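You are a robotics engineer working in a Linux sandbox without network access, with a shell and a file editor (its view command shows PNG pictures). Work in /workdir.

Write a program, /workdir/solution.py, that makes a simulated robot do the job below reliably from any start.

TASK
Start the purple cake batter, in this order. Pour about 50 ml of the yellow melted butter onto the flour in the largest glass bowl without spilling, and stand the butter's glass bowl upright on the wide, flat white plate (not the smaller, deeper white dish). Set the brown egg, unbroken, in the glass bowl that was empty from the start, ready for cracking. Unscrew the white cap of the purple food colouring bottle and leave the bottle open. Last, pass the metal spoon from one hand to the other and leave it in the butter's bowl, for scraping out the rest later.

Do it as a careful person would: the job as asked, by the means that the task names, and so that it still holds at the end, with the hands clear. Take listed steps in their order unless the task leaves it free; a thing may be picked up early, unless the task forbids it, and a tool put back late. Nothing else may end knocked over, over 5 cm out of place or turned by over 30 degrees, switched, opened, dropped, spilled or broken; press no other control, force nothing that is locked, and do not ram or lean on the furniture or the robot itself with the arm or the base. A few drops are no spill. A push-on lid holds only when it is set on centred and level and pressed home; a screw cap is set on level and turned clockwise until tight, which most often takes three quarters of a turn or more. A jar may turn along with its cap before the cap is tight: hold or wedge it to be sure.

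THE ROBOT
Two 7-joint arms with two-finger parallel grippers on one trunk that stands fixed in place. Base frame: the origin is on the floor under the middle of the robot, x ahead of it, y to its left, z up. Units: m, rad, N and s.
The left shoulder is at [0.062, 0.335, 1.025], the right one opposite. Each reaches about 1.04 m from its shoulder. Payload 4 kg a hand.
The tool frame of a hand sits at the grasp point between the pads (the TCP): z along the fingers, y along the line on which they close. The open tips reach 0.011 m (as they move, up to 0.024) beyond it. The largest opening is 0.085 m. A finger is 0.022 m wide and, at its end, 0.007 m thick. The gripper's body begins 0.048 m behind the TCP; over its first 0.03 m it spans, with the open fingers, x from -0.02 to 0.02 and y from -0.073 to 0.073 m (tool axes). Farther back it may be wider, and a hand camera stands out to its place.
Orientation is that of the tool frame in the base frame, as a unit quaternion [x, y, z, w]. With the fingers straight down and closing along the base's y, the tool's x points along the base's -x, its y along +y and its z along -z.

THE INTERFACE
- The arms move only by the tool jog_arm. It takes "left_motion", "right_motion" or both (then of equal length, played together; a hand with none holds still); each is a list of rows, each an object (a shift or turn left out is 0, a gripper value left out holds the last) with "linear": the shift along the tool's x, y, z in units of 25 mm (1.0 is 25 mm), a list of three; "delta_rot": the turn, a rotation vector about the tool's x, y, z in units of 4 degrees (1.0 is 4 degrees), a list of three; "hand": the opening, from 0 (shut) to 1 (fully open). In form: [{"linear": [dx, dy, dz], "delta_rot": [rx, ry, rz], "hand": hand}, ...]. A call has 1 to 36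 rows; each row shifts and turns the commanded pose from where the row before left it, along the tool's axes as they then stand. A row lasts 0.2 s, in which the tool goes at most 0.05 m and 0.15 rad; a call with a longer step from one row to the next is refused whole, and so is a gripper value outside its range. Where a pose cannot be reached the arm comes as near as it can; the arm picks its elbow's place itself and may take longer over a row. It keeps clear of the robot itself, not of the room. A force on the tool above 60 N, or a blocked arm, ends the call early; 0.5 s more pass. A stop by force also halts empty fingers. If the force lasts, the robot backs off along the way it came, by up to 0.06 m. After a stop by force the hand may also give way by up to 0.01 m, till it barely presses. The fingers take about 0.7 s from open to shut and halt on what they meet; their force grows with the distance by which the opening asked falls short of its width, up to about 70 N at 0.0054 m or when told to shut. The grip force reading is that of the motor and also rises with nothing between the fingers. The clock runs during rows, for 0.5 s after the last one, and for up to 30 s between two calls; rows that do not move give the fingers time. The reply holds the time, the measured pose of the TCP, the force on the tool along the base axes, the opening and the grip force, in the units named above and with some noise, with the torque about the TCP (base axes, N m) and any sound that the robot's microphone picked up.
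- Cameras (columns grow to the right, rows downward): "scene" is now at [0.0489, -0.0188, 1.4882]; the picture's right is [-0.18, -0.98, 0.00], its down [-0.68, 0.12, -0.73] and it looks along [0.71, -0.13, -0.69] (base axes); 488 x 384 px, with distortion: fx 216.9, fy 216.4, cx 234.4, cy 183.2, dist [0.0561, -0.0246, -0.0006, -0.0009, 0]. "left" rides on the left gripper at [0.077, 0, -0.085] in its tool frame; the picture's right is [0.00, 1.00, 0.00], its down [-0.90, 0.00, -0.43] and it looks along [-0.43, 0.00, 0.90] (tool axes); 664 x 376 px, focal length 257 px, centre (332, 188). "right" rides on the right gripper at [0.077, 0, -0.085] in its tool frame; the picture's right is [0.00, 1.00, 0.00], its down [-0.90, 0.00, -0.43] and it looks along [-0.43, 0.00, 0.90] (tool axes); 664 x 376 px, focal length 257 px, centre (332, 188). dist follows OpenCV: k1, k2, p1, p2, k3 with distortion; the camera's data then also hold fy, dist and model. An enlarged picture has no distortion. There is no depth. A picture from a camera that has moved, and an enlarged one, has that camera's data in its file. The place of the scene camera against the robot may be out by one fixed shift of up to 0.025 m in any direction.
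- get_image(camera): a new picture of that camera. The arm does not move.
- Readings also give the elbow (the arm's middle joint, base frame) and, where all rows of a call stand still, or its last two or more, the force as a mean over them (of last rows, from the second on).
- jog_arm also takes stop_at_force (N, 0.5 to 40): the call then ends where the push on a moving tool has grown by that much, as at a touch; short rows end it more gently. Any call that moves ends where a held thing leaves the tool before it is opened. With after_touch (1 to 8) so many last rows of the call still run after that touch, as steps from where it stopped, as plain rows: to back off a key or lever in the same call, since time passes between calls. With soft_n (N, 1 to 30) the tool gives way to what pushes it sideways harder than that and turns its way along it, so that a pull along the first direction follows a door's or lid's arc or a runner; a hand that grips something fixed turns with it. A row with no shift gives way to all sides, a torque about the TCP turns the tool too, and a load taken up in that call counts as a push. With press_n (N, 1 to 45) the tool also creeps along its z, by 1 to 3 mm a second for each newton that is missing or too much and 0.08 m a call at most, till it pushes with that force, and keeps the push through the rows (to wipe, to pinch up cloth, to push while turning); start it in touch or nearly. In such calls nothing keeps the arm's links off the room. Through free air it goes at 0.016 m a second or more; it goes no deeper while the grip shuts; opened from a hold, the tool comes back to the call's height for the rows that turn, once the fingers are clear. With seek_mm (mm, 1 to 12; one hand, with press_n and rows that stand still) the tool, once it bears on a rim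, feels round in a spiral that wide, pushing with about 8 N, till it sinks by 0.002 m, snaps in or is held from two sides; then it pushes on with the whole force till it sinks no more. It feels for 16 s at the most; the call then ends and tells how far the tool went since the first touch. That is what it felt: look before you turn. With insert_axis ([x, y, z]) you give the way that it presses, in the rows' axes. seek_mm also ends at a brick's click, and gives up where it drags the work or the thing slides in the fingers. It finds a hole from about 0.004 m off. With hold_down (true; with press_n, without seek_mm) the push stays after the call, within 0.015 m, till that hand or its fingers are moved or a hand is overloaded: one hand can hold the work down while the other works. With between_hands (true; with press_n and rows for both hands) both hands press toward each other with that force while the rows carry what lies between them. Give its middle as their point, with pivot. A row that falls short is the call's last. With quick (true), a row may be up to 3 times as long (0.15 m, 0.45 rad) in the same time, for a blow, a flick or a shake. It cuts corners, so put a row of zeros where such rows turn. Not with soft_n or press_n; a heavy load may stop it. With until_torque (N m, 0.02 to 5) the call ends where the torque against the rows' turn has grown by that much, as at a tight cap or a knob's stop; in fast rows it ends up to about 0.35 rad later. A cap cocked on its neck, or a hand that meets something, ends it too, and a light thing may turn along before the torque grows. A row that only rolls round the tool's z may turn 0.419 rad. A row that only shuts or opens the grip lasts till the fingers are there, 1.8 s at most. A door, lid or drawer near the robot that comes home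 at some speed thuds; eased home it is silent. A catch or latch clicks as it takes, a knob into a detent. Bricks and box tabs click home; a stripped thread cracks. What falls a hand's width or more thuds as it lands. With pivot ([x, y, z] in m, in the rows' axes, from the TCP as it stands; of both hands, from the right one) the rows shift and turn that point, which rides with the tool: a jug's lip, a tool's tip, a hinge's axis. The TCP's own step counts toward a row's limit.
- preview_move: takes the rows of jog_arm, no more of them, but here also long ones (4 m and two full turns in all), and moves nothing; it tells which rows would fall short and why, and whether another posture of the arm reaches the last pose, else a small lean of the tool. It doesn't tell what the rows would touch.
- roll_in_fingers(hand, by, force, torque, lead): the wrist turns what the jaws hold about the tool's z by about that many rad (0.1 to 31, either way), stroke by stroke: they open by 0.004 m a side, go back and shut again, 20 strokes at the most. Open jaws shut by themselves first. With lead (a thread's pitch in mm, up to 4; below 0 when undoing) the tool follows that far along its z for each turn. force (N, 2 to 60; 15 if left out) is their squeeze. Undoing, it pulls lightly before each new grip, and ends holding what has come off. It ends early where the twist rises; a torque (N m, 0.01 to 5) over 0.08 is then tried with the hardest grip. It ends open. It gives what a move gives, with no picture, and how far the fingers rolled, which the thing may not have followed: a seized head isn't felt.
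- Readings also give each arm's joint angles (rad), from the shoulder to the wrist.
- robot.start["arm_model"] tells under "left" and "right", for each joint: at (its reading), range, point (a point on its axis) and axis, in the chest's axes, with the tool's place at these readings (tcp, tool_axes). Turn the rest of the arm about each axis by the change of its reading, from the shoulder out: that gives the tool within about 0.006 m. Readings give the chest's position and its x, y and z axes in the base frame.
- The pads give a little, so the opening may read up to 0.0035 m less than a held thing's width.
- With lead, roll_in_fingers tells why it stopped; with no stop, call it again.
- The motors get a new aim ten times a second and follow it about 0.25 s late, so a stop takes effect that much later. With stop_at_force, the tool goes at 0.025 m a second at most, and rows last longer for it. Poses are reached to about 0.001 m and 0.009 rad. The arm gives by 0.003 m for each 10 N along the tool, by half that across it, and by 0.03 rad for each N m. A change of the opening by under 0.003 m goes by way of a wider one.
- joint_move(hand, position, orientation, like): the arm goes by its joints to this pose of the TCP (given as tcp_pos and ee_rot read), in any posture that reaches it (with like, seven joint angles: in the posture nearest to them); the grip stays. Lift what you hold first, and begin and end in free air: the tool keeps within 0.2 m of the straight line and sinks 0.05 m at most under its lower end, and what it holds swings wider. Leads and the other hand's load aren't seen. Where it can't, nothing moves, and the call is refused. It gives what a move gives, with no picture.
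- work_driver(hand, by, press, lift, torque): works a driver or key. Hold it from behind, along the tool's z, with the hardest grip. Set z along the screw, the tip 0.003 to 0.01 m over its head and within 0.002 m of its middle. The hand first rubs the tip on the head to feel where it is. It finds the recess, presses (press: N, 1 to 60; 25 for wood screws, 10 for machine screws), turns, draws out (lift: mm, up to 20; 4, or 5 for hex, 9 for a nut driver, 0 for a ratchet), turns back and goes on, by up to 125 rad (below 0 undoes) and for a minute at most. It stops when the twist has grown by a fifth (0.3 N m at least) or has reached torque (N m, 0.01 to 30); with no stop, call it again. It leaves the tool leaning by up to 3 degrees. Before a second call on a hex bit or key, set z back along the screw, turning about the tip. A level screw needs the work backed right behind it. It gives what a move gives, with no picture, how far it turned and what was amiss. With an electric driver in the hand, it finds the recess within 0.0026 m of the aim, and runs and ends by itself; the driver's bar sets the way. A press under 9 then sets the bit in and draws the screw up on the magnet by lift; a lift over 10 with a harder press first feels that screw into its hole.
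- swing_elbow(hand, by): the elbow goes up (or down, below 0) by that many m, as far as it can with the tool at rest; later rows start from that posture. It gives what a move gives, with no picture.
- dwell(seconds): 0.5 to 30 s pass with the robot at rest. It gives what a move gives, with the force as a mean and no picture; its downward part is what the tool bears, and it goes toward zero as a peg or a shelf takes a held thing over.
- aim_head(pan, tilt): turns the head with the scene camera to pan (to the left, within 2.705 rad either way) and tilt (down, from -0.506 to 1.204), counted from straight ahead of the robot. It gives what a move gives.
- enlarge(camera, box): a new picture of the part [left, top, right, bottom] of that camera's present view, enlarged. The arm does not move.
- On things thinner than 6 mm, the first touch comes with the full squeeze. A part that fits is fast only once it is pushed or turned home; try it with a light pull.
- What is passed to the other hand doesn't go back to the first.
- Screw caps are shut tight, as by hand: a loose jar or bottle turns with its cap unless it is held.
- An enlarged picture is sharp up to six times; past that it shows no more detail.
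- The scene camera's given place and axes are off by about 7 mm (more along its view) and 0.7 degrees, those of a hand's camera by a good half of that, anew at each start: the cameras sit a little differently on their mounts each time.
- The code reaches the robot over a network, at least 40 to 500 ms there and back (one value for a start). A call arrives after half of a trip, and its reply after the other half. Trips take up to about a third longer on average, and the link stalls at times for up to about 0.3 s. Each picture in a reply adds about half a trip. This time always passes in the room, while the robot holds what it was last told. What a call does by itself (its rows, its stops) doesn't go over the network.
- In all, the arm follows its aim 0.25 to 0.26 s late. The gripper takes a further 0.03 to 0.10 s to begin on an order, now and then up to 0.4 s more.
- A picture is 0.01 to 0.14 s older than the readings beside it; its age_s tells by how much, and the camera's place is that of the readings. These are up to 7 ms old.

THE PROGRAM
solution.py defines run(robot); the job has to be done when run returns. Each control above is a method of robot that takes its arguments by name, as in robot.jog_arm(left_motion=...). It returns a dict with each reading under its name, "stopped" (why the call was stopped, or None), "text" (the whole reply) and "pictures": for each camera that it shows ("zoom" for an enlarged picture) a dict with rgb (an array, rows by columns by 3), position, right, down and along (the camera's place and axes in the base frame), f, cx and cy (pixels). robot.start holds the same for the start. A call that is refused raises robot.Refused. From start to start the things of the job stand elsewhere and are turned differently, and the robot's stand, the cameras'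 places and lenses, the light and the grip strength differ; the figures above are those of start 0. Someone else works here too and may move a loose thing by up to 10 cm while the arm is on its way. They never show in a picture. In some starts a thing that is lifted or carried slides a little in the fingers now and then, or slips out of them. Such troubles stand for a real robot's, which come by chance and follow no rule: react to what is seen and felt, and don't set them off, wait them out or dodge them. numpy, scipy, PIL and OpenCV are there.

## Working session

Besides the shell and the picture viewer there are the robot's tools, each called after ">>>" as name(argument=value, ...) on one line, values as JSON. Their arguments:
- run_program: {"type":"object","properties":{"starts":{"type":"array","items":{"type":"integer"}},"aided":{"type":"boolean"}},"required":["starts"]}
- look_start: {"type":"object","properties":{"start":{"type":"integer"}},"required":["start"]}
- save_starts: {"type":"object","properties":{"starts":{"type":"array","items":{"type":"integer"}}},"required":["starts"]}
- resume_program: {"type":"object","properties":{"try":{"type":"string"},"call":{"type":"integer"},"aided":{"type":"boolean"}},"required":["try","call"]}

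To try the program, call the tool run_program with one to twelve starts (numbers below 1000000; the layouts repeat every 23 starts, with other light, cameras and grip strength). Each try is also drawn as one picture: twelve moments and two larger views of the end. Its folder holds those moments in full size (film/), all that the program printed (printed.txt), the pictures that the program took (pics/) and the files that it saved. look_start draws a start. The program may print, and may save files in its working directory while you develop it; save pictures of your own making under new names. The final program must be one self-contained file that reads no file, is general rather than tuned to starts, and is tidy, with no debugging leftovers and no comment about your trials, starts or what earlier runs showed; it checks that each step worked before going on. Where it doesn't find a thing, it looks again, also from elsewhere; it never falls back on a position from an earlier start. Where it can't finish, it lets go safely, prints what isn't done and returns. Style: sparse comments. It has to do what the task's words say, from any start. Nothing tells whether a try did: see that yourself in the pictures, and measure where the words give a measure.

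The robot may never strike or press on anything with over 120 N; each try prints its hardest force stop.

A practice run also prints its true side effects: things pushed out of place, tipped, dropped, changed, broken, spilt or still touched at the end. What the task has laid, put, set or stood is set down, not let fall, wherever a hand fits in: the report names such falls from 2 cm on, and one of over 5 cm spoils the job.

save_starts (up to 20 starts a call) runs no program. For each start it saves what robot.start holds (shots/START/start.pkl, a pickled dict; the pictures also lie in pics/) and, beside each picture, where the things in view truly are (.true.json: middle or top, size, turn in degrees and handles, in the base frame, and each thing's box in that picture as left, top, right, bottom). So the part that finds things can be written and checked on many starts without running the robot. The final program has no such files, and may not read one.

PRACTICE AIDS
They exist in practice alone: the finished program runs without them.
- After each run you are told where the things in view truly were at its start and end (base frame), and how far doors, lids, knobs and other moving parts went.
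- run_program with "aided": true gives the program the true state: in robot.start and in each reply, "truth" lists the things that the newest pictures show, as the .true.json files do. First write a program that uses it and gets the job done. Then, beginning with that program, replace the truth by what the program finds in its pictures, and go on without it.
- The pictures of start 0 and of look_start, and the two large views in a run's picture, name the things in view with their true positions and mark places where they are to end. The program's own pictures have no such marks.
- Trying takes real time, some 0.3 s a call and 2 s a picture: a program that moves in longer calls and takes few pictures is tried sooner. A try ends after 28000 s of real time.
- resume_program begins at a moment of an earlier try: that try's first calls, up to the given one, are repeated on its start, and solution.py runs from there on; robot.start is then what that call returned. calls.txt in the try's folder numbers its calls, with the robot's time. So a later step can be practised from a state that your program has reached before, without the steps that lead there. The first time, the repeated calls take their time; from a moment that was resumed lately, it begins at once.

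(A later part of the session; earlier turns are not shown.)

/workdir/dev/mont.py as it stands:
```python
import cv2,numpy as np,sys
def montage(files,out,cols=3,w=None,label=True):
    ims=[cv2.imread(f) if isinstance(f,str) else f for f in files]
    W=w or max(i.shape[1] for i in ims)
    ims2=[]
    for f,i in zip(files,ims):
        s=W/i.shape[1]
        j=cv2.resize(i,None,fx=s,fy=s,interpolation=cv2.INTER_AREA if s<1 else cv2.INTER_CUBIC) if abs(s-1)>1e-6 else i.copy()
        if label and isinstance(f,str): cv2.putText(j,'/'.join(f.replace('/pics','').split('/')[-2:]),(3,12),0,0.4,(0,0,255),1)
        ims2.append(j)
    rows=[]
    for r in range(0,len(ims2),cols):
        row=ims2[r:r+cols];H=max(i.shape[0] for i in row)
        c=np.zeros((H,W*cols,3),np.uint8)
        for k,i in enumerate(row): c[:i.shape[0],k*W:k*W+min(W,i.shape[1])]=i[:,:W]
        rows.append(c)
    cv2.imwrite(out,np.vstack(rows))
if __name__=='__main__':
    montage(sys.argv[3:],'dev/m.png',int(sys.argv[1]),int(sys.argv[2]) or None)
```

View /workdir/dev/m.png

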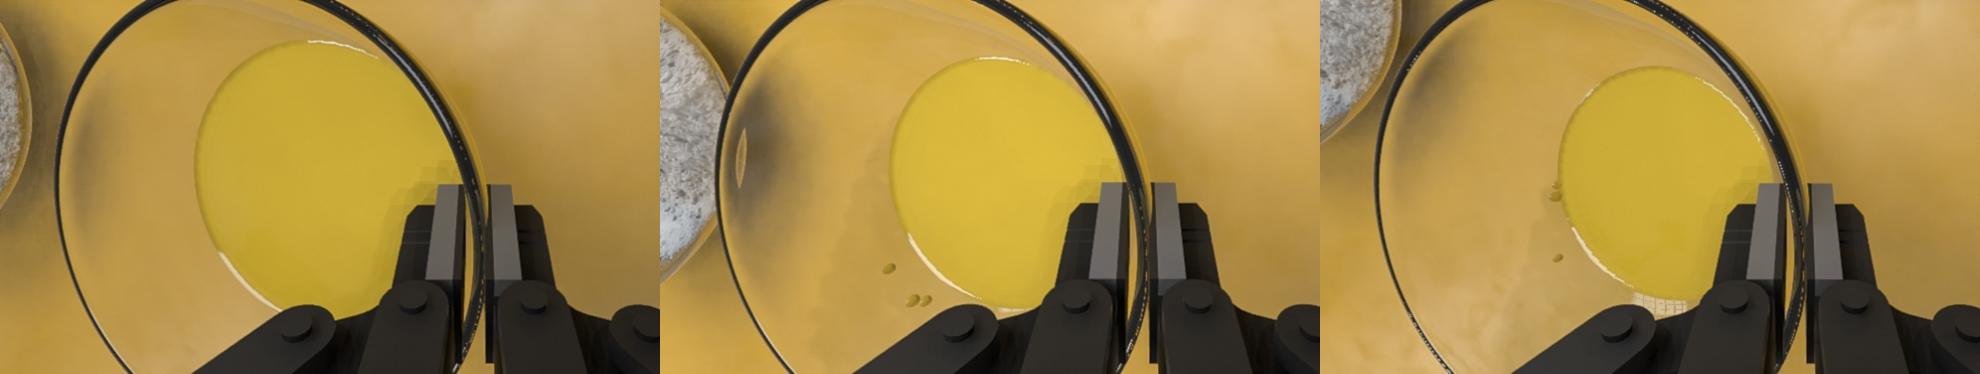

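```bash
cd /workdir; for d in runs/01[3-9]_*/log.txt runs/02[34]_*/log.txt; do n=$(grep -c '^BUTTER' $d); if [ $n -gt 2 ]; then echo "$d $(grep -E '^(FIRST|BUTTER)' $d | awk '{printf "%.0f ",$2}')"; fi; done; echo; cat runs/01[4-9]_*/log.txt runs/02[34]_*/log.txt runs/03[14]_*/log.txt | grep '^BUTTER' | awk '$2<55{printf "%.0f ",$2}'; echo; grep -n "tilt +=" -B8 -A4 dev/src/f_job.py
```

```text
31 29 31 27 32 31 29 28 33 28 28 29 31 31 31 31 27 27 31 27 30 31 31 31 29 31 26 29 27 33 27 35 31 32 31 31 29 27 29 25 29 31 29 33 31 32 32 30 30 33 31 31 29 31 32 30 28 33 28 
352-        self.butter_at_first = max(self.butter_at_first, left)
353-        wanted = self.butter_at_first - POUR_ML
354-        tilt = tilt_that_leaves(wanted) + HEAD_TILT
355-        for _ in range(4):
356-            if left < wanted + 6:
357-                break
358-            self.tip(hand, tilt, tilt_that_leaves(left) - deg(17))
359-            left = self.butter_left(hand)
360:            tilt += tilt_that_leaves(wanted) - tilt_that_leaves(left)
361-        if left > wanted + 8:
362-            raise Trouble("too little butter has run out")
363-        print(f"Poured about {self.butter_at_first - left:.0f} ml of butter.")
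364-
```

```bash
cd /workdir/dev; sed -i 's/tilt += tilt_that_leaves(wanted) - tilt_that_leaves(left)/tilt += 0.6 * (tilt_that_leaves(wanted) - tilt_that_leaves(left))/' src/f_job.py; python3 build.py; cp ../solution.py final_v4.py; diff final_v3.py final_v4.py
```

```text
built 1850 lines
1538c1538
<             tilt += tilt_that_leaves(wanted) - tilt_that_leaves(left)
---
>             tilt += 0.6 * (tilt_that_leaves(wanted) - tilt_that_leaves(left))
```

>>> run_program(starts=[92001,92002,92003,92004,92005,92006,92007,92008,92009,92010,92011,92012], aided=false)

```text
start 92001: the program ran to its end; ended at 360 s after 176 calls; force stops 0; side effects: none; picture: runs/036_start92001/film.png
truly, at the start (base frame, m): glass butter bowl middle [0.733, -0.361, 0.878], turned 156.0 degrees; large glass mixing bowl middle [0.8, 0.001, 0.895], turned -90.0 degrees; side plate middle [0.499, -0.426, 0.86], turned -15.0 degrees; egg middle [0.551, 0.297, 0.878], turned -4.0 degrees; spare glass bowl middle [0.745, 0.395, 0.88], turned -94.0 degrees; food colouring bottle middle [0.649, 0.06, 0.898], turned -39.0 degrees; spoon middle [0.419, -0.093, 0.859], turned -3.0 degrees; bottle cap middle [0.649, 0.06, 0.941], turned -39.0 degrees
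truly, at the end (base frame, m): glass butter bowl middle [0.501, -0.428, 0.885], turned 179.0 degrees; large glass mixing bowl middle [0.8, 0.001, 0.895], turned -90.0 degrees; side plate middle [0.499, -0.426, 0.86], turned -15.0 degrees; egg middle [0.715, 0.383, 0.878], turned -22.0 degrees; spare glass bowl middle [0.745, 0.395, 0.88], turned -94.0 degrees; food colouring bottle middle [0.632, 0.068, 0.898], turned -37.0 degrees; spoon middle [0.457, -0.452, 0.907], turned 33.0 degrees
truly, parts that move: kitchen scale tare button slides from 0 (shut) to 2 (open) mm: -0 at the start, -0 to -0 on the way, -0 at the end; fast button slides from 0 (shut) to 3 (open) mm: -0 at the start, -0 to -0 on the way, -0 at the end; slow button slides from 0 (shut) to 3 (open) mm: -0 at the start, -0 to -0 on the way, -0 at the end; kitchen timer dial turns from 0 (shut) to 355 (open) degrees: 0 at the start, 0 to 0 on the way, 0 at the end
Poured about 49 ml of butter.
All done.

start 92002: the program ran to its end; ended at 306 s after 168 calls; force stops 0; side effects: none; picture: runs/036_start92002/film.png
truly, at the start (base frame, m): glass butter bowl middle [0.771, -0.227, 0.878], turned -49.0 degrees; large glass mixing bowl middle [0.83, -0.027, 0.895], turned -1.0 degrees; side plate middle [0.497, -0.279, 0.86], turned 5.0 degrees; egg middle [0.452, 0.02, 0.878], turned -113.0 degrees; spare glass bowl middle [0.665, 0.305, 0.88], turned 38.0 degrees; food colouring bottle middle [0.62, -0.079, 0.898], turned 10.0 degrees; spoon middle [0.475, 0.197, 0.859], turned -132.0 degrees; bottle cap middle [0.62, -0.079, 0.941], turned 10.0 degrees
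truly, at the end (base frame, m): glass butter bowl middle [0.501, -0.28, 0.885], turned -53.0 degrees; large glass mixing bowl middle [0.83, -0.027, 0.895], turned -1.0 degrees; side plate middle [0.497, -0.279, 0.86], turned 5.0 degrees; egg middle [0.664, 0.318, 0.881], turned -115.0 degrees; spare glass bowl middle [0.665, 0.305, 0.88], turned 38.0 degrees; food colouring bottle middle [0.619, -0.079, 0.898], turned 10.0 degrees; spoon middle [0.474, -0.323, 0.907], turned 64.0 degrees
truly, parts that move: kitchen scale tare button slides from 0 (shut) to 2 (open) mm: -0 at the start, -0 to -0 on the way, -0 at the end; kitchen timer dial turns from 0 (shut) to 355 (open) degrees: 0 at the start, 0 to 0 on the way, 0 at the end
Poured about 48 ml of butter.
All done.

start 92003: the program ran to its end; ended at 383 s after 212 calls; force stops 0; side effects: none; picture: runs/036_start92003/film.png
truly, at the start (base frame, m): glass butter bowl middle [0.74, -0.199, 0.878], turned 48.0 degrees; large glass mixing bowl middle [0.8, 0.001, 0.895], turned -90.0 degrees; side plate middle [0.468, -0.31, 0.86], turned -10.0 degrees; egg middle [0.532, 0.022, 0.878], turned 106.0 degrees; spare glass bowl middle [0.668, 0.344, 0.88], turned 57.0 degrees; food colouring bottle middle [0.566, 0.116, 0.898], turned -168.0 degrees; spoon middle [0.434, -0.051, 0.859], turned -77.0 degrees; bottle cap middle [0.566, 0.116, 0.941], turned -168.0 degrees
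truly, at the end (base frame, m): glass butter bowl middle [0.47, -0.311, 0.885], turned 45.0 degrees; large glass mixing bowl middle [0.8, 0.001, 0.895], turned -90.0 degrees; side plate middle [0.468, -0.31, 0.86], turned -10.0 degrees; egg middle [0.684, 0.317, 0.877], turned 52.0 degrees; spare glass bowl middle [0.668, 0.343, 0.88], turned 57.0 degrees; food colouring bottle middle [0.568, 0.116, 0.898], turned -166.0 degrees; spoon middle [0.429, -0.335, 0.912], turned 30.0 degrees
truly, parts that move: kitchen scale tare button slides from 0 (shut) to 2 (open) mm: -0 at the start, -0 to -0 on the way, -0 at the end; kitchen timer dial turns from 0 (shut) to 355 (open) degrees: 0 at the start, 0 to 0 on the way, 0 at the end
Poured about 49 ml of butter.
Trying to leave the spoon in the butter's bowl: the spoon slipped out
All done.

start 92004: the program ran to its end; ended at 350 s after 176 calls; force stops 0; side effects: none; picture: runs/036_start92004/film.png
truly, at the start (base frame, m): glass butter bowl middle [0.688, -0.314, 0.878], turned 53.0 degrees; large glass mixing bowl middle [0.72, -0.079, 0.895], turned 84.0 degrees; side plate middle [0.44, -0.371, 0.86], turned -169.0 degrees; egg middle [0.328, 0.066, 0.878], turned 102.0 degrees; spare glass bowl middle [0.608, 0.333, 0.88], turned 4.0 degrees; food colouring bottle middle [0.574, -0.13, 0.898], turned -41.0 degrees; spoon middle [0.479, -0.022, 0.859], turned 112.0 degrees; bottle cap middle [0.574, -0.13, 0.941], turned -41.0 degrees
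truly, at the end (base frame, m): glass butter bowl middle [0.443, -0.37, 0.885], turned 88.0 degrees; large glass mixing bowl middle [0.72, -0.079, 0.895], turned 84.0 degrees; side plate middle [0.44, -0.371, 0.86], turned -169.0 degrees; egg middle [0.592, 0.358, 0.877], turned 52.0 degrees; spare glass bowl middle [0.608, 0.333, 0.88], turned 4.0 degrees; food colouring bottle middle [0.574, -0.13, 0.898], turned -37.0 degrees; spoon middle [0.42, -0.413, 0.907], turned 62.0 degrees; kitchen scale middle [0.705, 0.61, 0.859], turned -90.0 degrees
truly, parts that move: kitchen scale tare button slides from 0 (shut) to 2 (open) mm: -0 at the start, -0 to -0 on the way, -0 at the end; fast button slides from 0 (shut) to 3 (open) mm: -0 at the start, -0 to -0 on the way, -0 at the end; slow button slides from 0 (shut) to 3 (open) mm: -0 at the start, -0 to -0 on the way, -0 at the end; kitchen timer dial turns from 0 (shut) to 355 (open) degrees: 0 at the start, 0 to 0 on the way, 0 at the end
Poured about 50 ml of butter.
All done.

start 92005: the program ran to its end; ended at 416 s after 191 calls; force stops 0; side effects: none; picture: runs/036_start92005/film.png
truly, at the start (base frame, m): glass butter bowl middle [0.79, -0.253, 0.878], turned 100.0 degrees; large glass mixing bowl middle [0.794, 0.022, 0.895], turned -9.0 degrees; side plate middle [0.461, -0.428, 0.86], turned 44.0 degrees; egg middle [0.426, 0.432, 0.878], turned -131.0 degrees; spare glass bowl middle [0.613, 0.425, 0.88], turned 145.0 degrees; food colouring bottle middle [0.663, -0.237, 0.898], turned -70.0 degrees; spoon middle [0.57, -0.027, 0.859], turned -124.0 degrees; bottle cap middle [0.663, -0.237, 0.941], turned -70.0 degrees
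truly, at the end (base frame, m): glass butter bowl middle [0.462, -0.43, 0.885], turned 65.0 degrees; large glass mixing bowl middle [0.794, 0.022, 0.895], turned -9.0 degrees; side plate middle [0.461, -0.428, 0.86], turned 44.0 degrees; egg middle [0.585, 0.413, 0.877], turned -80.0 degrees; spare glass bowl middle [0.613, 0.425, 0.88], turned 145.0 degrees; food colouring bottle middle [0.664, -0.237, 0.898], turned -72.0 degrees; spoon middle [0.424, -0.464, 0.907], turned 49.0 degrees
truly, parts that move: kitchen scale tare button slides from 0 (shut) to 2 (open) mm: -0 at the start, -0 to -0 on the way, -0 at the end; fast button slides from 0 (shut) to 3 (open) mm: -0 at the start, -0 to -0 on the way, -0 at the end; slow button slides from 0 (shut) to 3 (open) mm: -0 at the start, -0 to -0 on the way, -0 at the end; kitchen timer dial turns from 0 (shut) to 355 (open) degrees: 0 at the start, 0 to 0 on the way, 0 at the end
Poured about 49 ml of butter.
Trying to pass the spoon: the left hand did not arrive: stopped in row 35 (left hand): the held thing left the tool; the commanded pose is now the measured one
All done.

start 92006: the program ran to its end; ended at 360 s after 171 calls; force stops 0; side effects: none; picture: runs/036_start92006/film.png
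truly, at the start (base frame, m): glass butter bowl middle [0.668, -0.196, 0.878], turned 179.0 degrees; large glass mixing bowl middle [0.713, -0.002, 0.895], turned -97.0 degrees; side plate middle [0.432, -0.416, 0.86], turned 25.0 degrees; egg middle [0.507, 0.127, 0.878], turned 137.0 degrees; spare glass bowl middle [0.571, 0.384, 0.88], turned -171.0 degrees; food colouring bottle middle [0.476, -0.007, 0.898], turned 129.0 degrees; spoon middle [0.402, 0.008, 0.859], turned 98.0 degrees; bottle cap middle [0.476, -0.007, 0.941], turned 129.0 degrees
truly, at the end (base frame, m): glass butter bowl middle [0.435, -0.419, 0.885], turned -149.0 degrees; large glass mixing bowl middle [0.713, -0.002, 0.895], turned -97.0 degrees; side plate middle [0.432, -0.416, 0.86], turned 25.0 degrees; egg middle [0.601, 0.377, 0.877], turned 109.0 degrees; spare glass bowl middle [0.571, 0.384, 0.88], turned -171.0 degrees; food colouring bottle middle [0.475, -0.008, 0.898], turned 133.0 degrees; spoon middle [0.398, -0.453, 0.908], turned 47.0 degrees; kitchen scale tare button middle [0.619, 0.655, 0.869], slid to -0.0 (shut 0.0, open 0.002); fast button middle [0.731, -0.646, 0.9], slid to -0.0 (shut 0.0, open 0.003); kitchen scale middle [0.705, 0.71, 0.859], turned -90.0 degrees
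truly, parts that move: kitchen scale tare button slides from 0 (shut) to 2 (open) mm: -0 at the start, -0 to -0 on the way, -0 at the end; fast button slides from 0 (shut) to 3 (open) mm: -0 at the start, -0 to -0 on the way, -0 at the end; slow button slides from 0 (shut) to 3 (open) mm: -0 at the start, -0 to -0 on the way, -0 at the end; kitchen timer dial turns from 0 (shut) to 355 (open) degrees: 0 at the start, 0 to 0 on the way, 0 at the end
Poured about 50 ml of butter.
All done.

start 92007: the program ran to its end; ended at 402 s after 184 calls; force stops 0; side effects: none; picture: runs/036_start92007/film.png
truly, at the start (base frame, m): glass butter bowl middle [0.799, -0.241, 0.878], turned -169.0 degrees; large glass mixing bowl middle [0.833, -0.024, 0.895], turned 4.0 degrees; side plate middle [0.551, -0.433, 0.86], turned 0.0 degrees; egg middle [0.504, 0.195, 0.878], turned -80.0 degrees; spare glass bowl middle [0.677, 0.365, 0.88], turned -97.0 degrees; food colouring bottle middle [0.642, 0.073, 0.898], turned 105.0 degrees; spoon middle [0.523, -0.016, 0.859], turned -45.0 degrees; bottle cap middle [0.642, 0.073, 0.941], turned 105.0 degrees
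truly, at the end (base frame, m): glass butter bowl middle [0.551, -0.436, 0.885], turned 171.0 degrees; large glass mixing bowl middle [0.833, -0.024, 0.895], turned 4.0 degrees; side plate middle [0.551, -0.433, 0.86], turned -1.0 degrees; egg middle [0.655, 0.387, 0.877], turned -104.0 degrees; spare glass bowl middle [0.677, 0.365, 0.88], turned -97.0 degrees; food colouring bottle middle [0.642, 0.073, 0.898], turned 115.0 degrees; spoon middle [0.506, -0.457, 0.908], turned 31.0 degrees
truly, parts that move: kitchen scale tare button slides from 0 (shut) to 2 (open) mm: -0 at the start, -0 to -0 on the way, -0 at the end; kitchen timer dial turns from 0 (shut) to 355 (open) degrees: 0 at the start, 0 to 0 on the way, 0 at the end; slow button slides from 0 (shut) to 3 (open) mm: -0 at the start, -0 to -0 on the way, -0 at the end; fast button slides from 0 (shut) to 3 (open) mm: -0 at the start, -0 to -0 on the way, -0 at the end
Poured about 48 ml of butter.
Trying to pass the spoon: the spoon slipped out
All done.

start 92008: the program ran to its end; ended at 330 s after 171 calls; force stops 0; side effects: none; picture: runs/036_start92008/film.png
truly, at the start (base frame, m): glass butter bowl middle [0.684, -0.199, 0.878], turned 108.0 degrees; large glass mixing bowl middle [0.744, 0.021, 0.895], turned 78.0 degrees; side plate middle [0.416, -0.362, 0.86], turned 155.0 degrees; egg middle [0.405, 0.467, 0.878], turned 16.0 degrees; spare glass bowl middle [0.604, 0.32, 0.88], turned -68.0 degrees; food colouring bottle middle [0.39, -0.03, 0.898], turned 23.0 degrees; spoon middle [0.408, 0.133, 0.859], turned 87.0 degrees; bottle cap middle [0.39, -0.03, 0.941], turned 23.0 degrees
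truly, at the end (base frame, m): glass butter bowl middle [0.421, -0.364, 0.885], turned 141.0 degrees; large glass mixing bowl middle [0.744, 0.021, 0.895], turned 78.0 degrees; side plate middle [0.416, -0.362, 0.86], turned 155.0 degrees; egg middle [0.577, 0.305, 0.878], turned -19.0 degrees; spare glass bowl middle [0.604, 0.32, 0.88], turned -68.0 degrees; food colouring bottle middle [0.39, -0.031, 0.898], turned 22.0 degrees; spoon middle [0.395, -0.407, 0.907], turned 62.0 degrees; kitchen scale middle [0.705, 0.71, 0.859], turned -90.0 degrees
truly, parts that move: kitchen scale tare button slides from 0 (shut) to 2 (open) mm: -0 at the start, -0 to -0 on the way, -0 at the end; fast button slides from 0 (shut) to 3 (open) mm: -0 at the start, -0 to -0 on the way, -0 at the end; slow button slides from 0 (shut) to 3 (open) mm: -0 at the start, -0 to -0 on the way, -0 at the end; kitchen timer dial turns from 0 (shut) to 355 (open) degrees: 0 at the start, 0 to 0 on the way, 0 at the end
Poured about 51 ml of butter.
All done.

start 92009: the program ran to its end; ended at 365 s after 175 calls; force stops 0; side effects: none; picture: runs/036_start92009/film.png
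truly, at the start (base frame, m): glass butter bowl middle [0.716, -0.361, 0.878], turned 179.0 degrees; large glass mixing bowl middle [0.807, -0.094, 0.895], turned 1.0 degrees; side plate middle [0.437, -0.265, 0.86], turned 93.0 degrees; egg middle [0.574, -0.021, 0.878], turned -68.0 degrees; spare glass bowl middle [0.679, 0.194, 0.88], turned -16.0 degrees; food colouring bottle middle [0.648, 0.029, 0.898], turned -162.0 degrees; spoon middle [0.426, -0.053, 0.859], turned -152.0 degrees; bottle cap middle [0.648, 0.029, 0.941], turned -162.0 degrees
truly, at the end (base frame, m): glass butter bowl middle [0.441, -0.262, 0.885], turned -165.0 degrees; large glass mixing bowl middle [0.807, -0.094, 0.895], turned 1.0 degrees; side plate middle [0.437, -0.265, 0.86], turned 93.0 degrees; egg middle [0.648, 0.202, 0.877], turned -102.0 degrees; spare glass bowl middle [0.679, 0.194, 0.88], turned -16.0 degrees; food colouring bottle middle [0.647, 0.031, 0.898], turned -163.0 degrees; spoon middle [0.415, -0.305, 0.907], turned 62.0 degrees
truly, parts that move: kitchen scale tare button slides from 0 (shut) to 2 (open) mm: -0 at the start, -0 to -0 on the way, -0 at the end; fast button slides from 0 (shut) to 3 (open) mm: -0 at the start, -0 to -0 on the way, -0 at the end; slow button slides from 0 (shut) to 3 (open) mm: -0 at the start, -0 to -0 on the way, -0 at the end; kitchen timer dial turns from 0 (shut) to 355 (open) degrees: 0 at the start, 0 to 0 on the way, 0 at the end
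Poured about 50 ml of butter.
All done.

start 92010: the program ran to its end; ended at 349 s after 170 calls; force stops 0; side effects: none; picture: runs/036_start92010/film.png
truly, at the start (base frame, m): glass butter bowl middle [0.774, -0.332, 0.878], turned 90.0 degrees; large glass mixing bowl middle [0.809, -0.143, 0.895], turned 91.0 degrees; side plate middle [0.453, -0.474, 0.86], turned 14.0 degrees; egg middle [0.473, 0.269, 0.878], turned -67.0 degrees; spare glass bowl middle [0.681, 0.363, 0.88], turned -29.0 degrees; food colouring bottle middle [0.656, -0.212, 0.898], turned -144.0 degrees; spoon middle [0.546, 0.013, 0.859], turned 150.0 degrees
truly, at the end (base frame, m): glass butter bowl middle [0.455, -0.477, 0.885], turned 92.0 degrees; large glass mixing bowl middle [0.809, -0.143, 0.895], turned 91.0 degrees; side plate middle [0.453, -0.474, 0.86], turned 14.0 degrees; egg middle [0.654, 0.378, 0.877], turned -92.0 degrees; spare glass bowl middle [0.681, 0.363, 0.88], turned -29.0 degrees; food colouring bottle middle [0.656, -0.213, 0.898], turned -144.0 degrees; spoon middle [0.416, -0.51, 0.908], turned 47.0 degrees
truly, parts that move: kitchen scale tare button slides from 0 (shut) to 2 (open) mm: -0 at the start, -0 to -0 on the way, -0 at the end; fast button slides from 0 (shut) to 3 (open) mm: -0 at the start, -0 to -0 on the way, -0 at the end; slow button slides from 0 (shut) to 3 (open) mm: -0 at the start, -0 to -0 on the way, -0 at the end; kitchen timer dial turns from 0 (shut) to 355 (open) degrees: 0 at the start, 0 to 0 on the way, 0 at the end
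Poured about 49 ml of butter.
All done.

start 92011: the program ran to its end; ended at 392 s after 173 calls; force stops 0; side effects: none; picture: runs/036_start92011/film.png
truly, at the start (base frame, m): glass butter bowl middle [0.708, -0.327, 0.878], turned -1.0 degrees; large glass mixing bowl middle [0.827, -0.104, 0.895], turned 13.0 degrees; side plate middle [0.517, -0.344, 0.86], turned 88.0 degrees; egg middle [0.401, 0.113, 0.878], turned -27.0 degrees; spare glass bowl middle [0.632, 0.375, 0.88], turned 24.0 degrees; food colouring bottle middle [0.642, -0.132, 0.898], turned -32.0 degrees; spoon middle [0.561, -0.002, 0.859], turned -92.0 degrees; bottle cap middle [0.642, -0.132, 0.941], turned -32.0 degrees
truly, at the end (base frame, m): glass butter bowl middle [0.52, -0.346, 0.885], turned -1.0 degrees; large glass mixing bowl middle [0.827, -0.104, 0.895], turned 13.0 degrees; side plate middle [0.517, -0.344, 0.86], turned 88.0 degrees; egg middle [0.601, 0.379, 0.878], turned -70.0 degrees; spare glass bowl middle [0.632, 0.375, 0.88], turned 25.0 degrees; food colouring bottle middle [0.644, -0.132, 0.898], turned -26.0 degrees; spoon middle [0.494, -0.389, 0.907], turned 62.0 degrees
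truly, parts that move: kitchen scale tare button slides from 0 (shut) to 2 (open) mm: -0 at the start, -0 to -0 on the way, -0 at the end; fast button slides from 0 (shut) to 3 (open) mm: -0 at the start, -0 to -0 on the way, -0 at the end; slow button slides from 0 (shut) to 3 (open) mm: -0 at the start, -0 to -0 on the way, -0 at the end; kitchen timer dial turns from 0 (shut) to 355 (open) degrees: 0 at the start, 0 to 0 on the way, 0 at the end
Poured about 51 ml of butter.
All done.

start 92012: the program ran to its end; ended at 375 s after 175 calls; force stops 0; side effects: none; picture: runs/036_start92012/film.png
truly, at the start (base frame, m): glass butter bowl middle [0.747, -0.361, 0.878], turned 51.0 degrees; large glass mixing bowl middle [0.779, -0.102, 0.895], turned -66.0 degrees; side plate middle [0.504, -0.388, 0.86], turned -116.0 degrees; egg middle [0.472, 0.241, 0.878], turned 71.0 degrees; spare glass bowl middle [0.653, 0.185, 0.88], turned -136.0 degrees; food colouring bottle middle [0.541, -0.041, 0.898], turned -48.0 degrees; spoon middle [0.437, 0.123, 0.859], turned 141.0 degrees; bottle cap middle [0.541, -0.041, 0.941], turned -48.0 degrees
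truly, at the end (base frame, m): glass butter bowl middle [0.506, -0.391, 0.885], turned 41.0 degrees; large glass mixing bowl middle [0.779, -0.102, 0.895], turned -66.0 degrees; side plate middle [0.504, -0.388, 0.86], turned -116.0 degrees; egg middle [0.653, 0.154, 0.877], turned 33.0 degrees; spare glass bowl middle [0.653, 0.185, 0.88], turned -136.0 degrees; food colouring bottle middle [0.541, -0.041, 0.898], turned -47.0 degrees; spoon middle [0.469, -0.424, 0.907], turned 47.0 degrees
truly, parts that move: kitchen scale tare button slides from 0 (shut) to 2 (open) mm: -0 at the start, -0 to -0 on the way, -0 at the end; fast button slides from 0 (shut) to 3 (open) mm: -0 at the start, -0 to -0 on the way, -0 at the end; slow button slides from 0 (shut) to 3 (open) mm: -0 at the start, -0 to -0 on the way, -0 at the end; kitchen timer dial turns from 0 (shut) to 355 (open) degrees: 0 at the start, 0 to 0 on the way, 0 at the end
Poured about 48 ml of butter.
All done.
```

```bash
cd /workdir; cmp solution.py dev/final_v4.py && echo "solution.py is the clean build"; python3 dev/mont.py 4 500 runs/036_*/film/11_*; cp dev/m.png dev/m1.png; for s in 92003 92005 92007; do ls runs/036_start$s/pics | grep png | sed 's/.png//' | tail -26 | tr '\n' ' '; echo; done
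```

```text
solution.py is the clean build
190_zoom 191_right 193_zoom 194_zoom 195_zoom 196_zoom 198_left 203_right 205_right 208_right 210_right 211_zoom 213_zoom 214_zoom 215_zoom 216_zoom 219_left 222_right 224_right 229_zoom 230_zoom 233_zoom 234_right 235_zoom 239_zoom 244_zoom 
114_zoom 117_zoom 120_left 123_left 126_left 160_zoom 161_zoom 163_zoom 167_left 169_left 172_left 182_zoom 184_left 186_left 189_left 190_zoom 197_zoom 199_zoom 201_zoom 205_zoom 211_zoom 212_zoom 215_zoom 216_right 220_zoom 224_zoom 
113_left 116_zoom 118_zoom 120_right 123_right 126_right 159_zoom 160_zoom 162_zoom 165_left 167_left 170_left 178_zoom 180_left 182_left 185_left 192_zoom 194_zoom 196_zoom 200_zoom 205_zoom 206_zoom 209_zoom 210_right 214_zoom 218_zoom 
```

View /workdir/dev/m1.png

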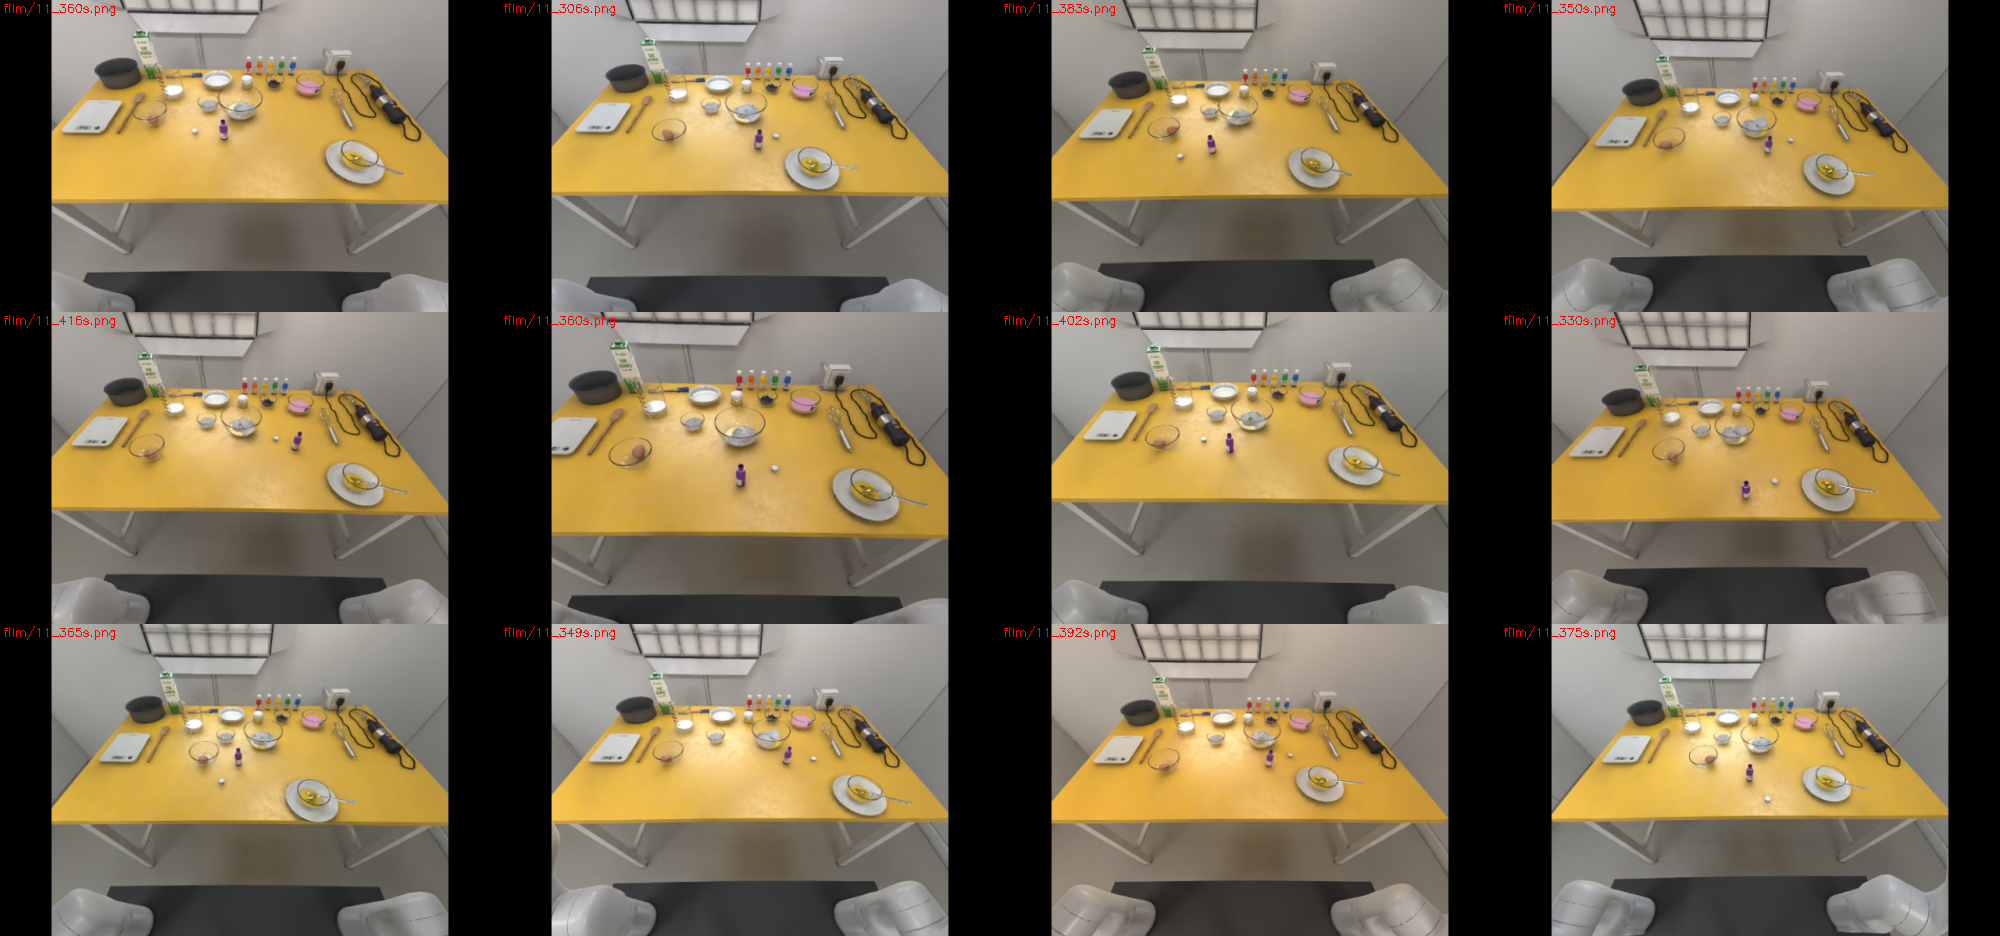

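```bash
cd /workdir && cmp solution.py dev/final_v4.py && echo same && wc solution.py && ls runs | tail -20
```

```text
same
 1850  9819 85569 solution.py
035_start69016
035_start69017
035_start69018
035_start69019
035_start69020
035_start69021
035_start69022
035_start69023
036_start92001
036_start92002
036_start92003
036_start92004
036_start92005
036_start92006
036_start92007
036_start92008
036_start92009
036_start92010
036_start92011
036_start92012
```

```bash
cd /workdir && for s in 92003 92005 92007; do echo == $s; cat runs/036_start$s/printed.txt | tail -30; tail -70 runs/036_start$s/calls.txt | cut -c1-150 | head -70 > /tmp/c_$s.txt; done; ls runs/036_start92005/pics | tail -30
```

```text
== 92003
Poured about 49 ml of butter.
Trying to leave the spoon in the butter's bowl: the spoon slipped out
All done.
== 92005
Poured about 49 ml of butter.
Trying to pass the spoon: the left hand did not arrive: stopped in row 35 (left hand): the held thing left the tool; the commanded pose is now the measured one
All done.
== 92007
Poured about 48 ml of butter.
Trying to pass the spoon: the spoon slipped out
All done.
182_zoom.json
182_zoom.png
184_left.json
184_left.png
186_left.json
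186_left.png
189_left.json
189_left.png
190_zoom.json
190_zoom.png
197_zoom.json
197_zoom.png
199_zoom.json
199_zoom.png
201_zoom.json
201_zoom.png
205_zoom.json
205_zoom.png
211_zoom.json
211_zoom.png
212_zoom.json
212_zoom.png
215_zoom.json
215_zoom.png
216_right.json
216_right.png
220_zoom.json
220_zoom.png
224_zoom.json
224_zoom.png
```

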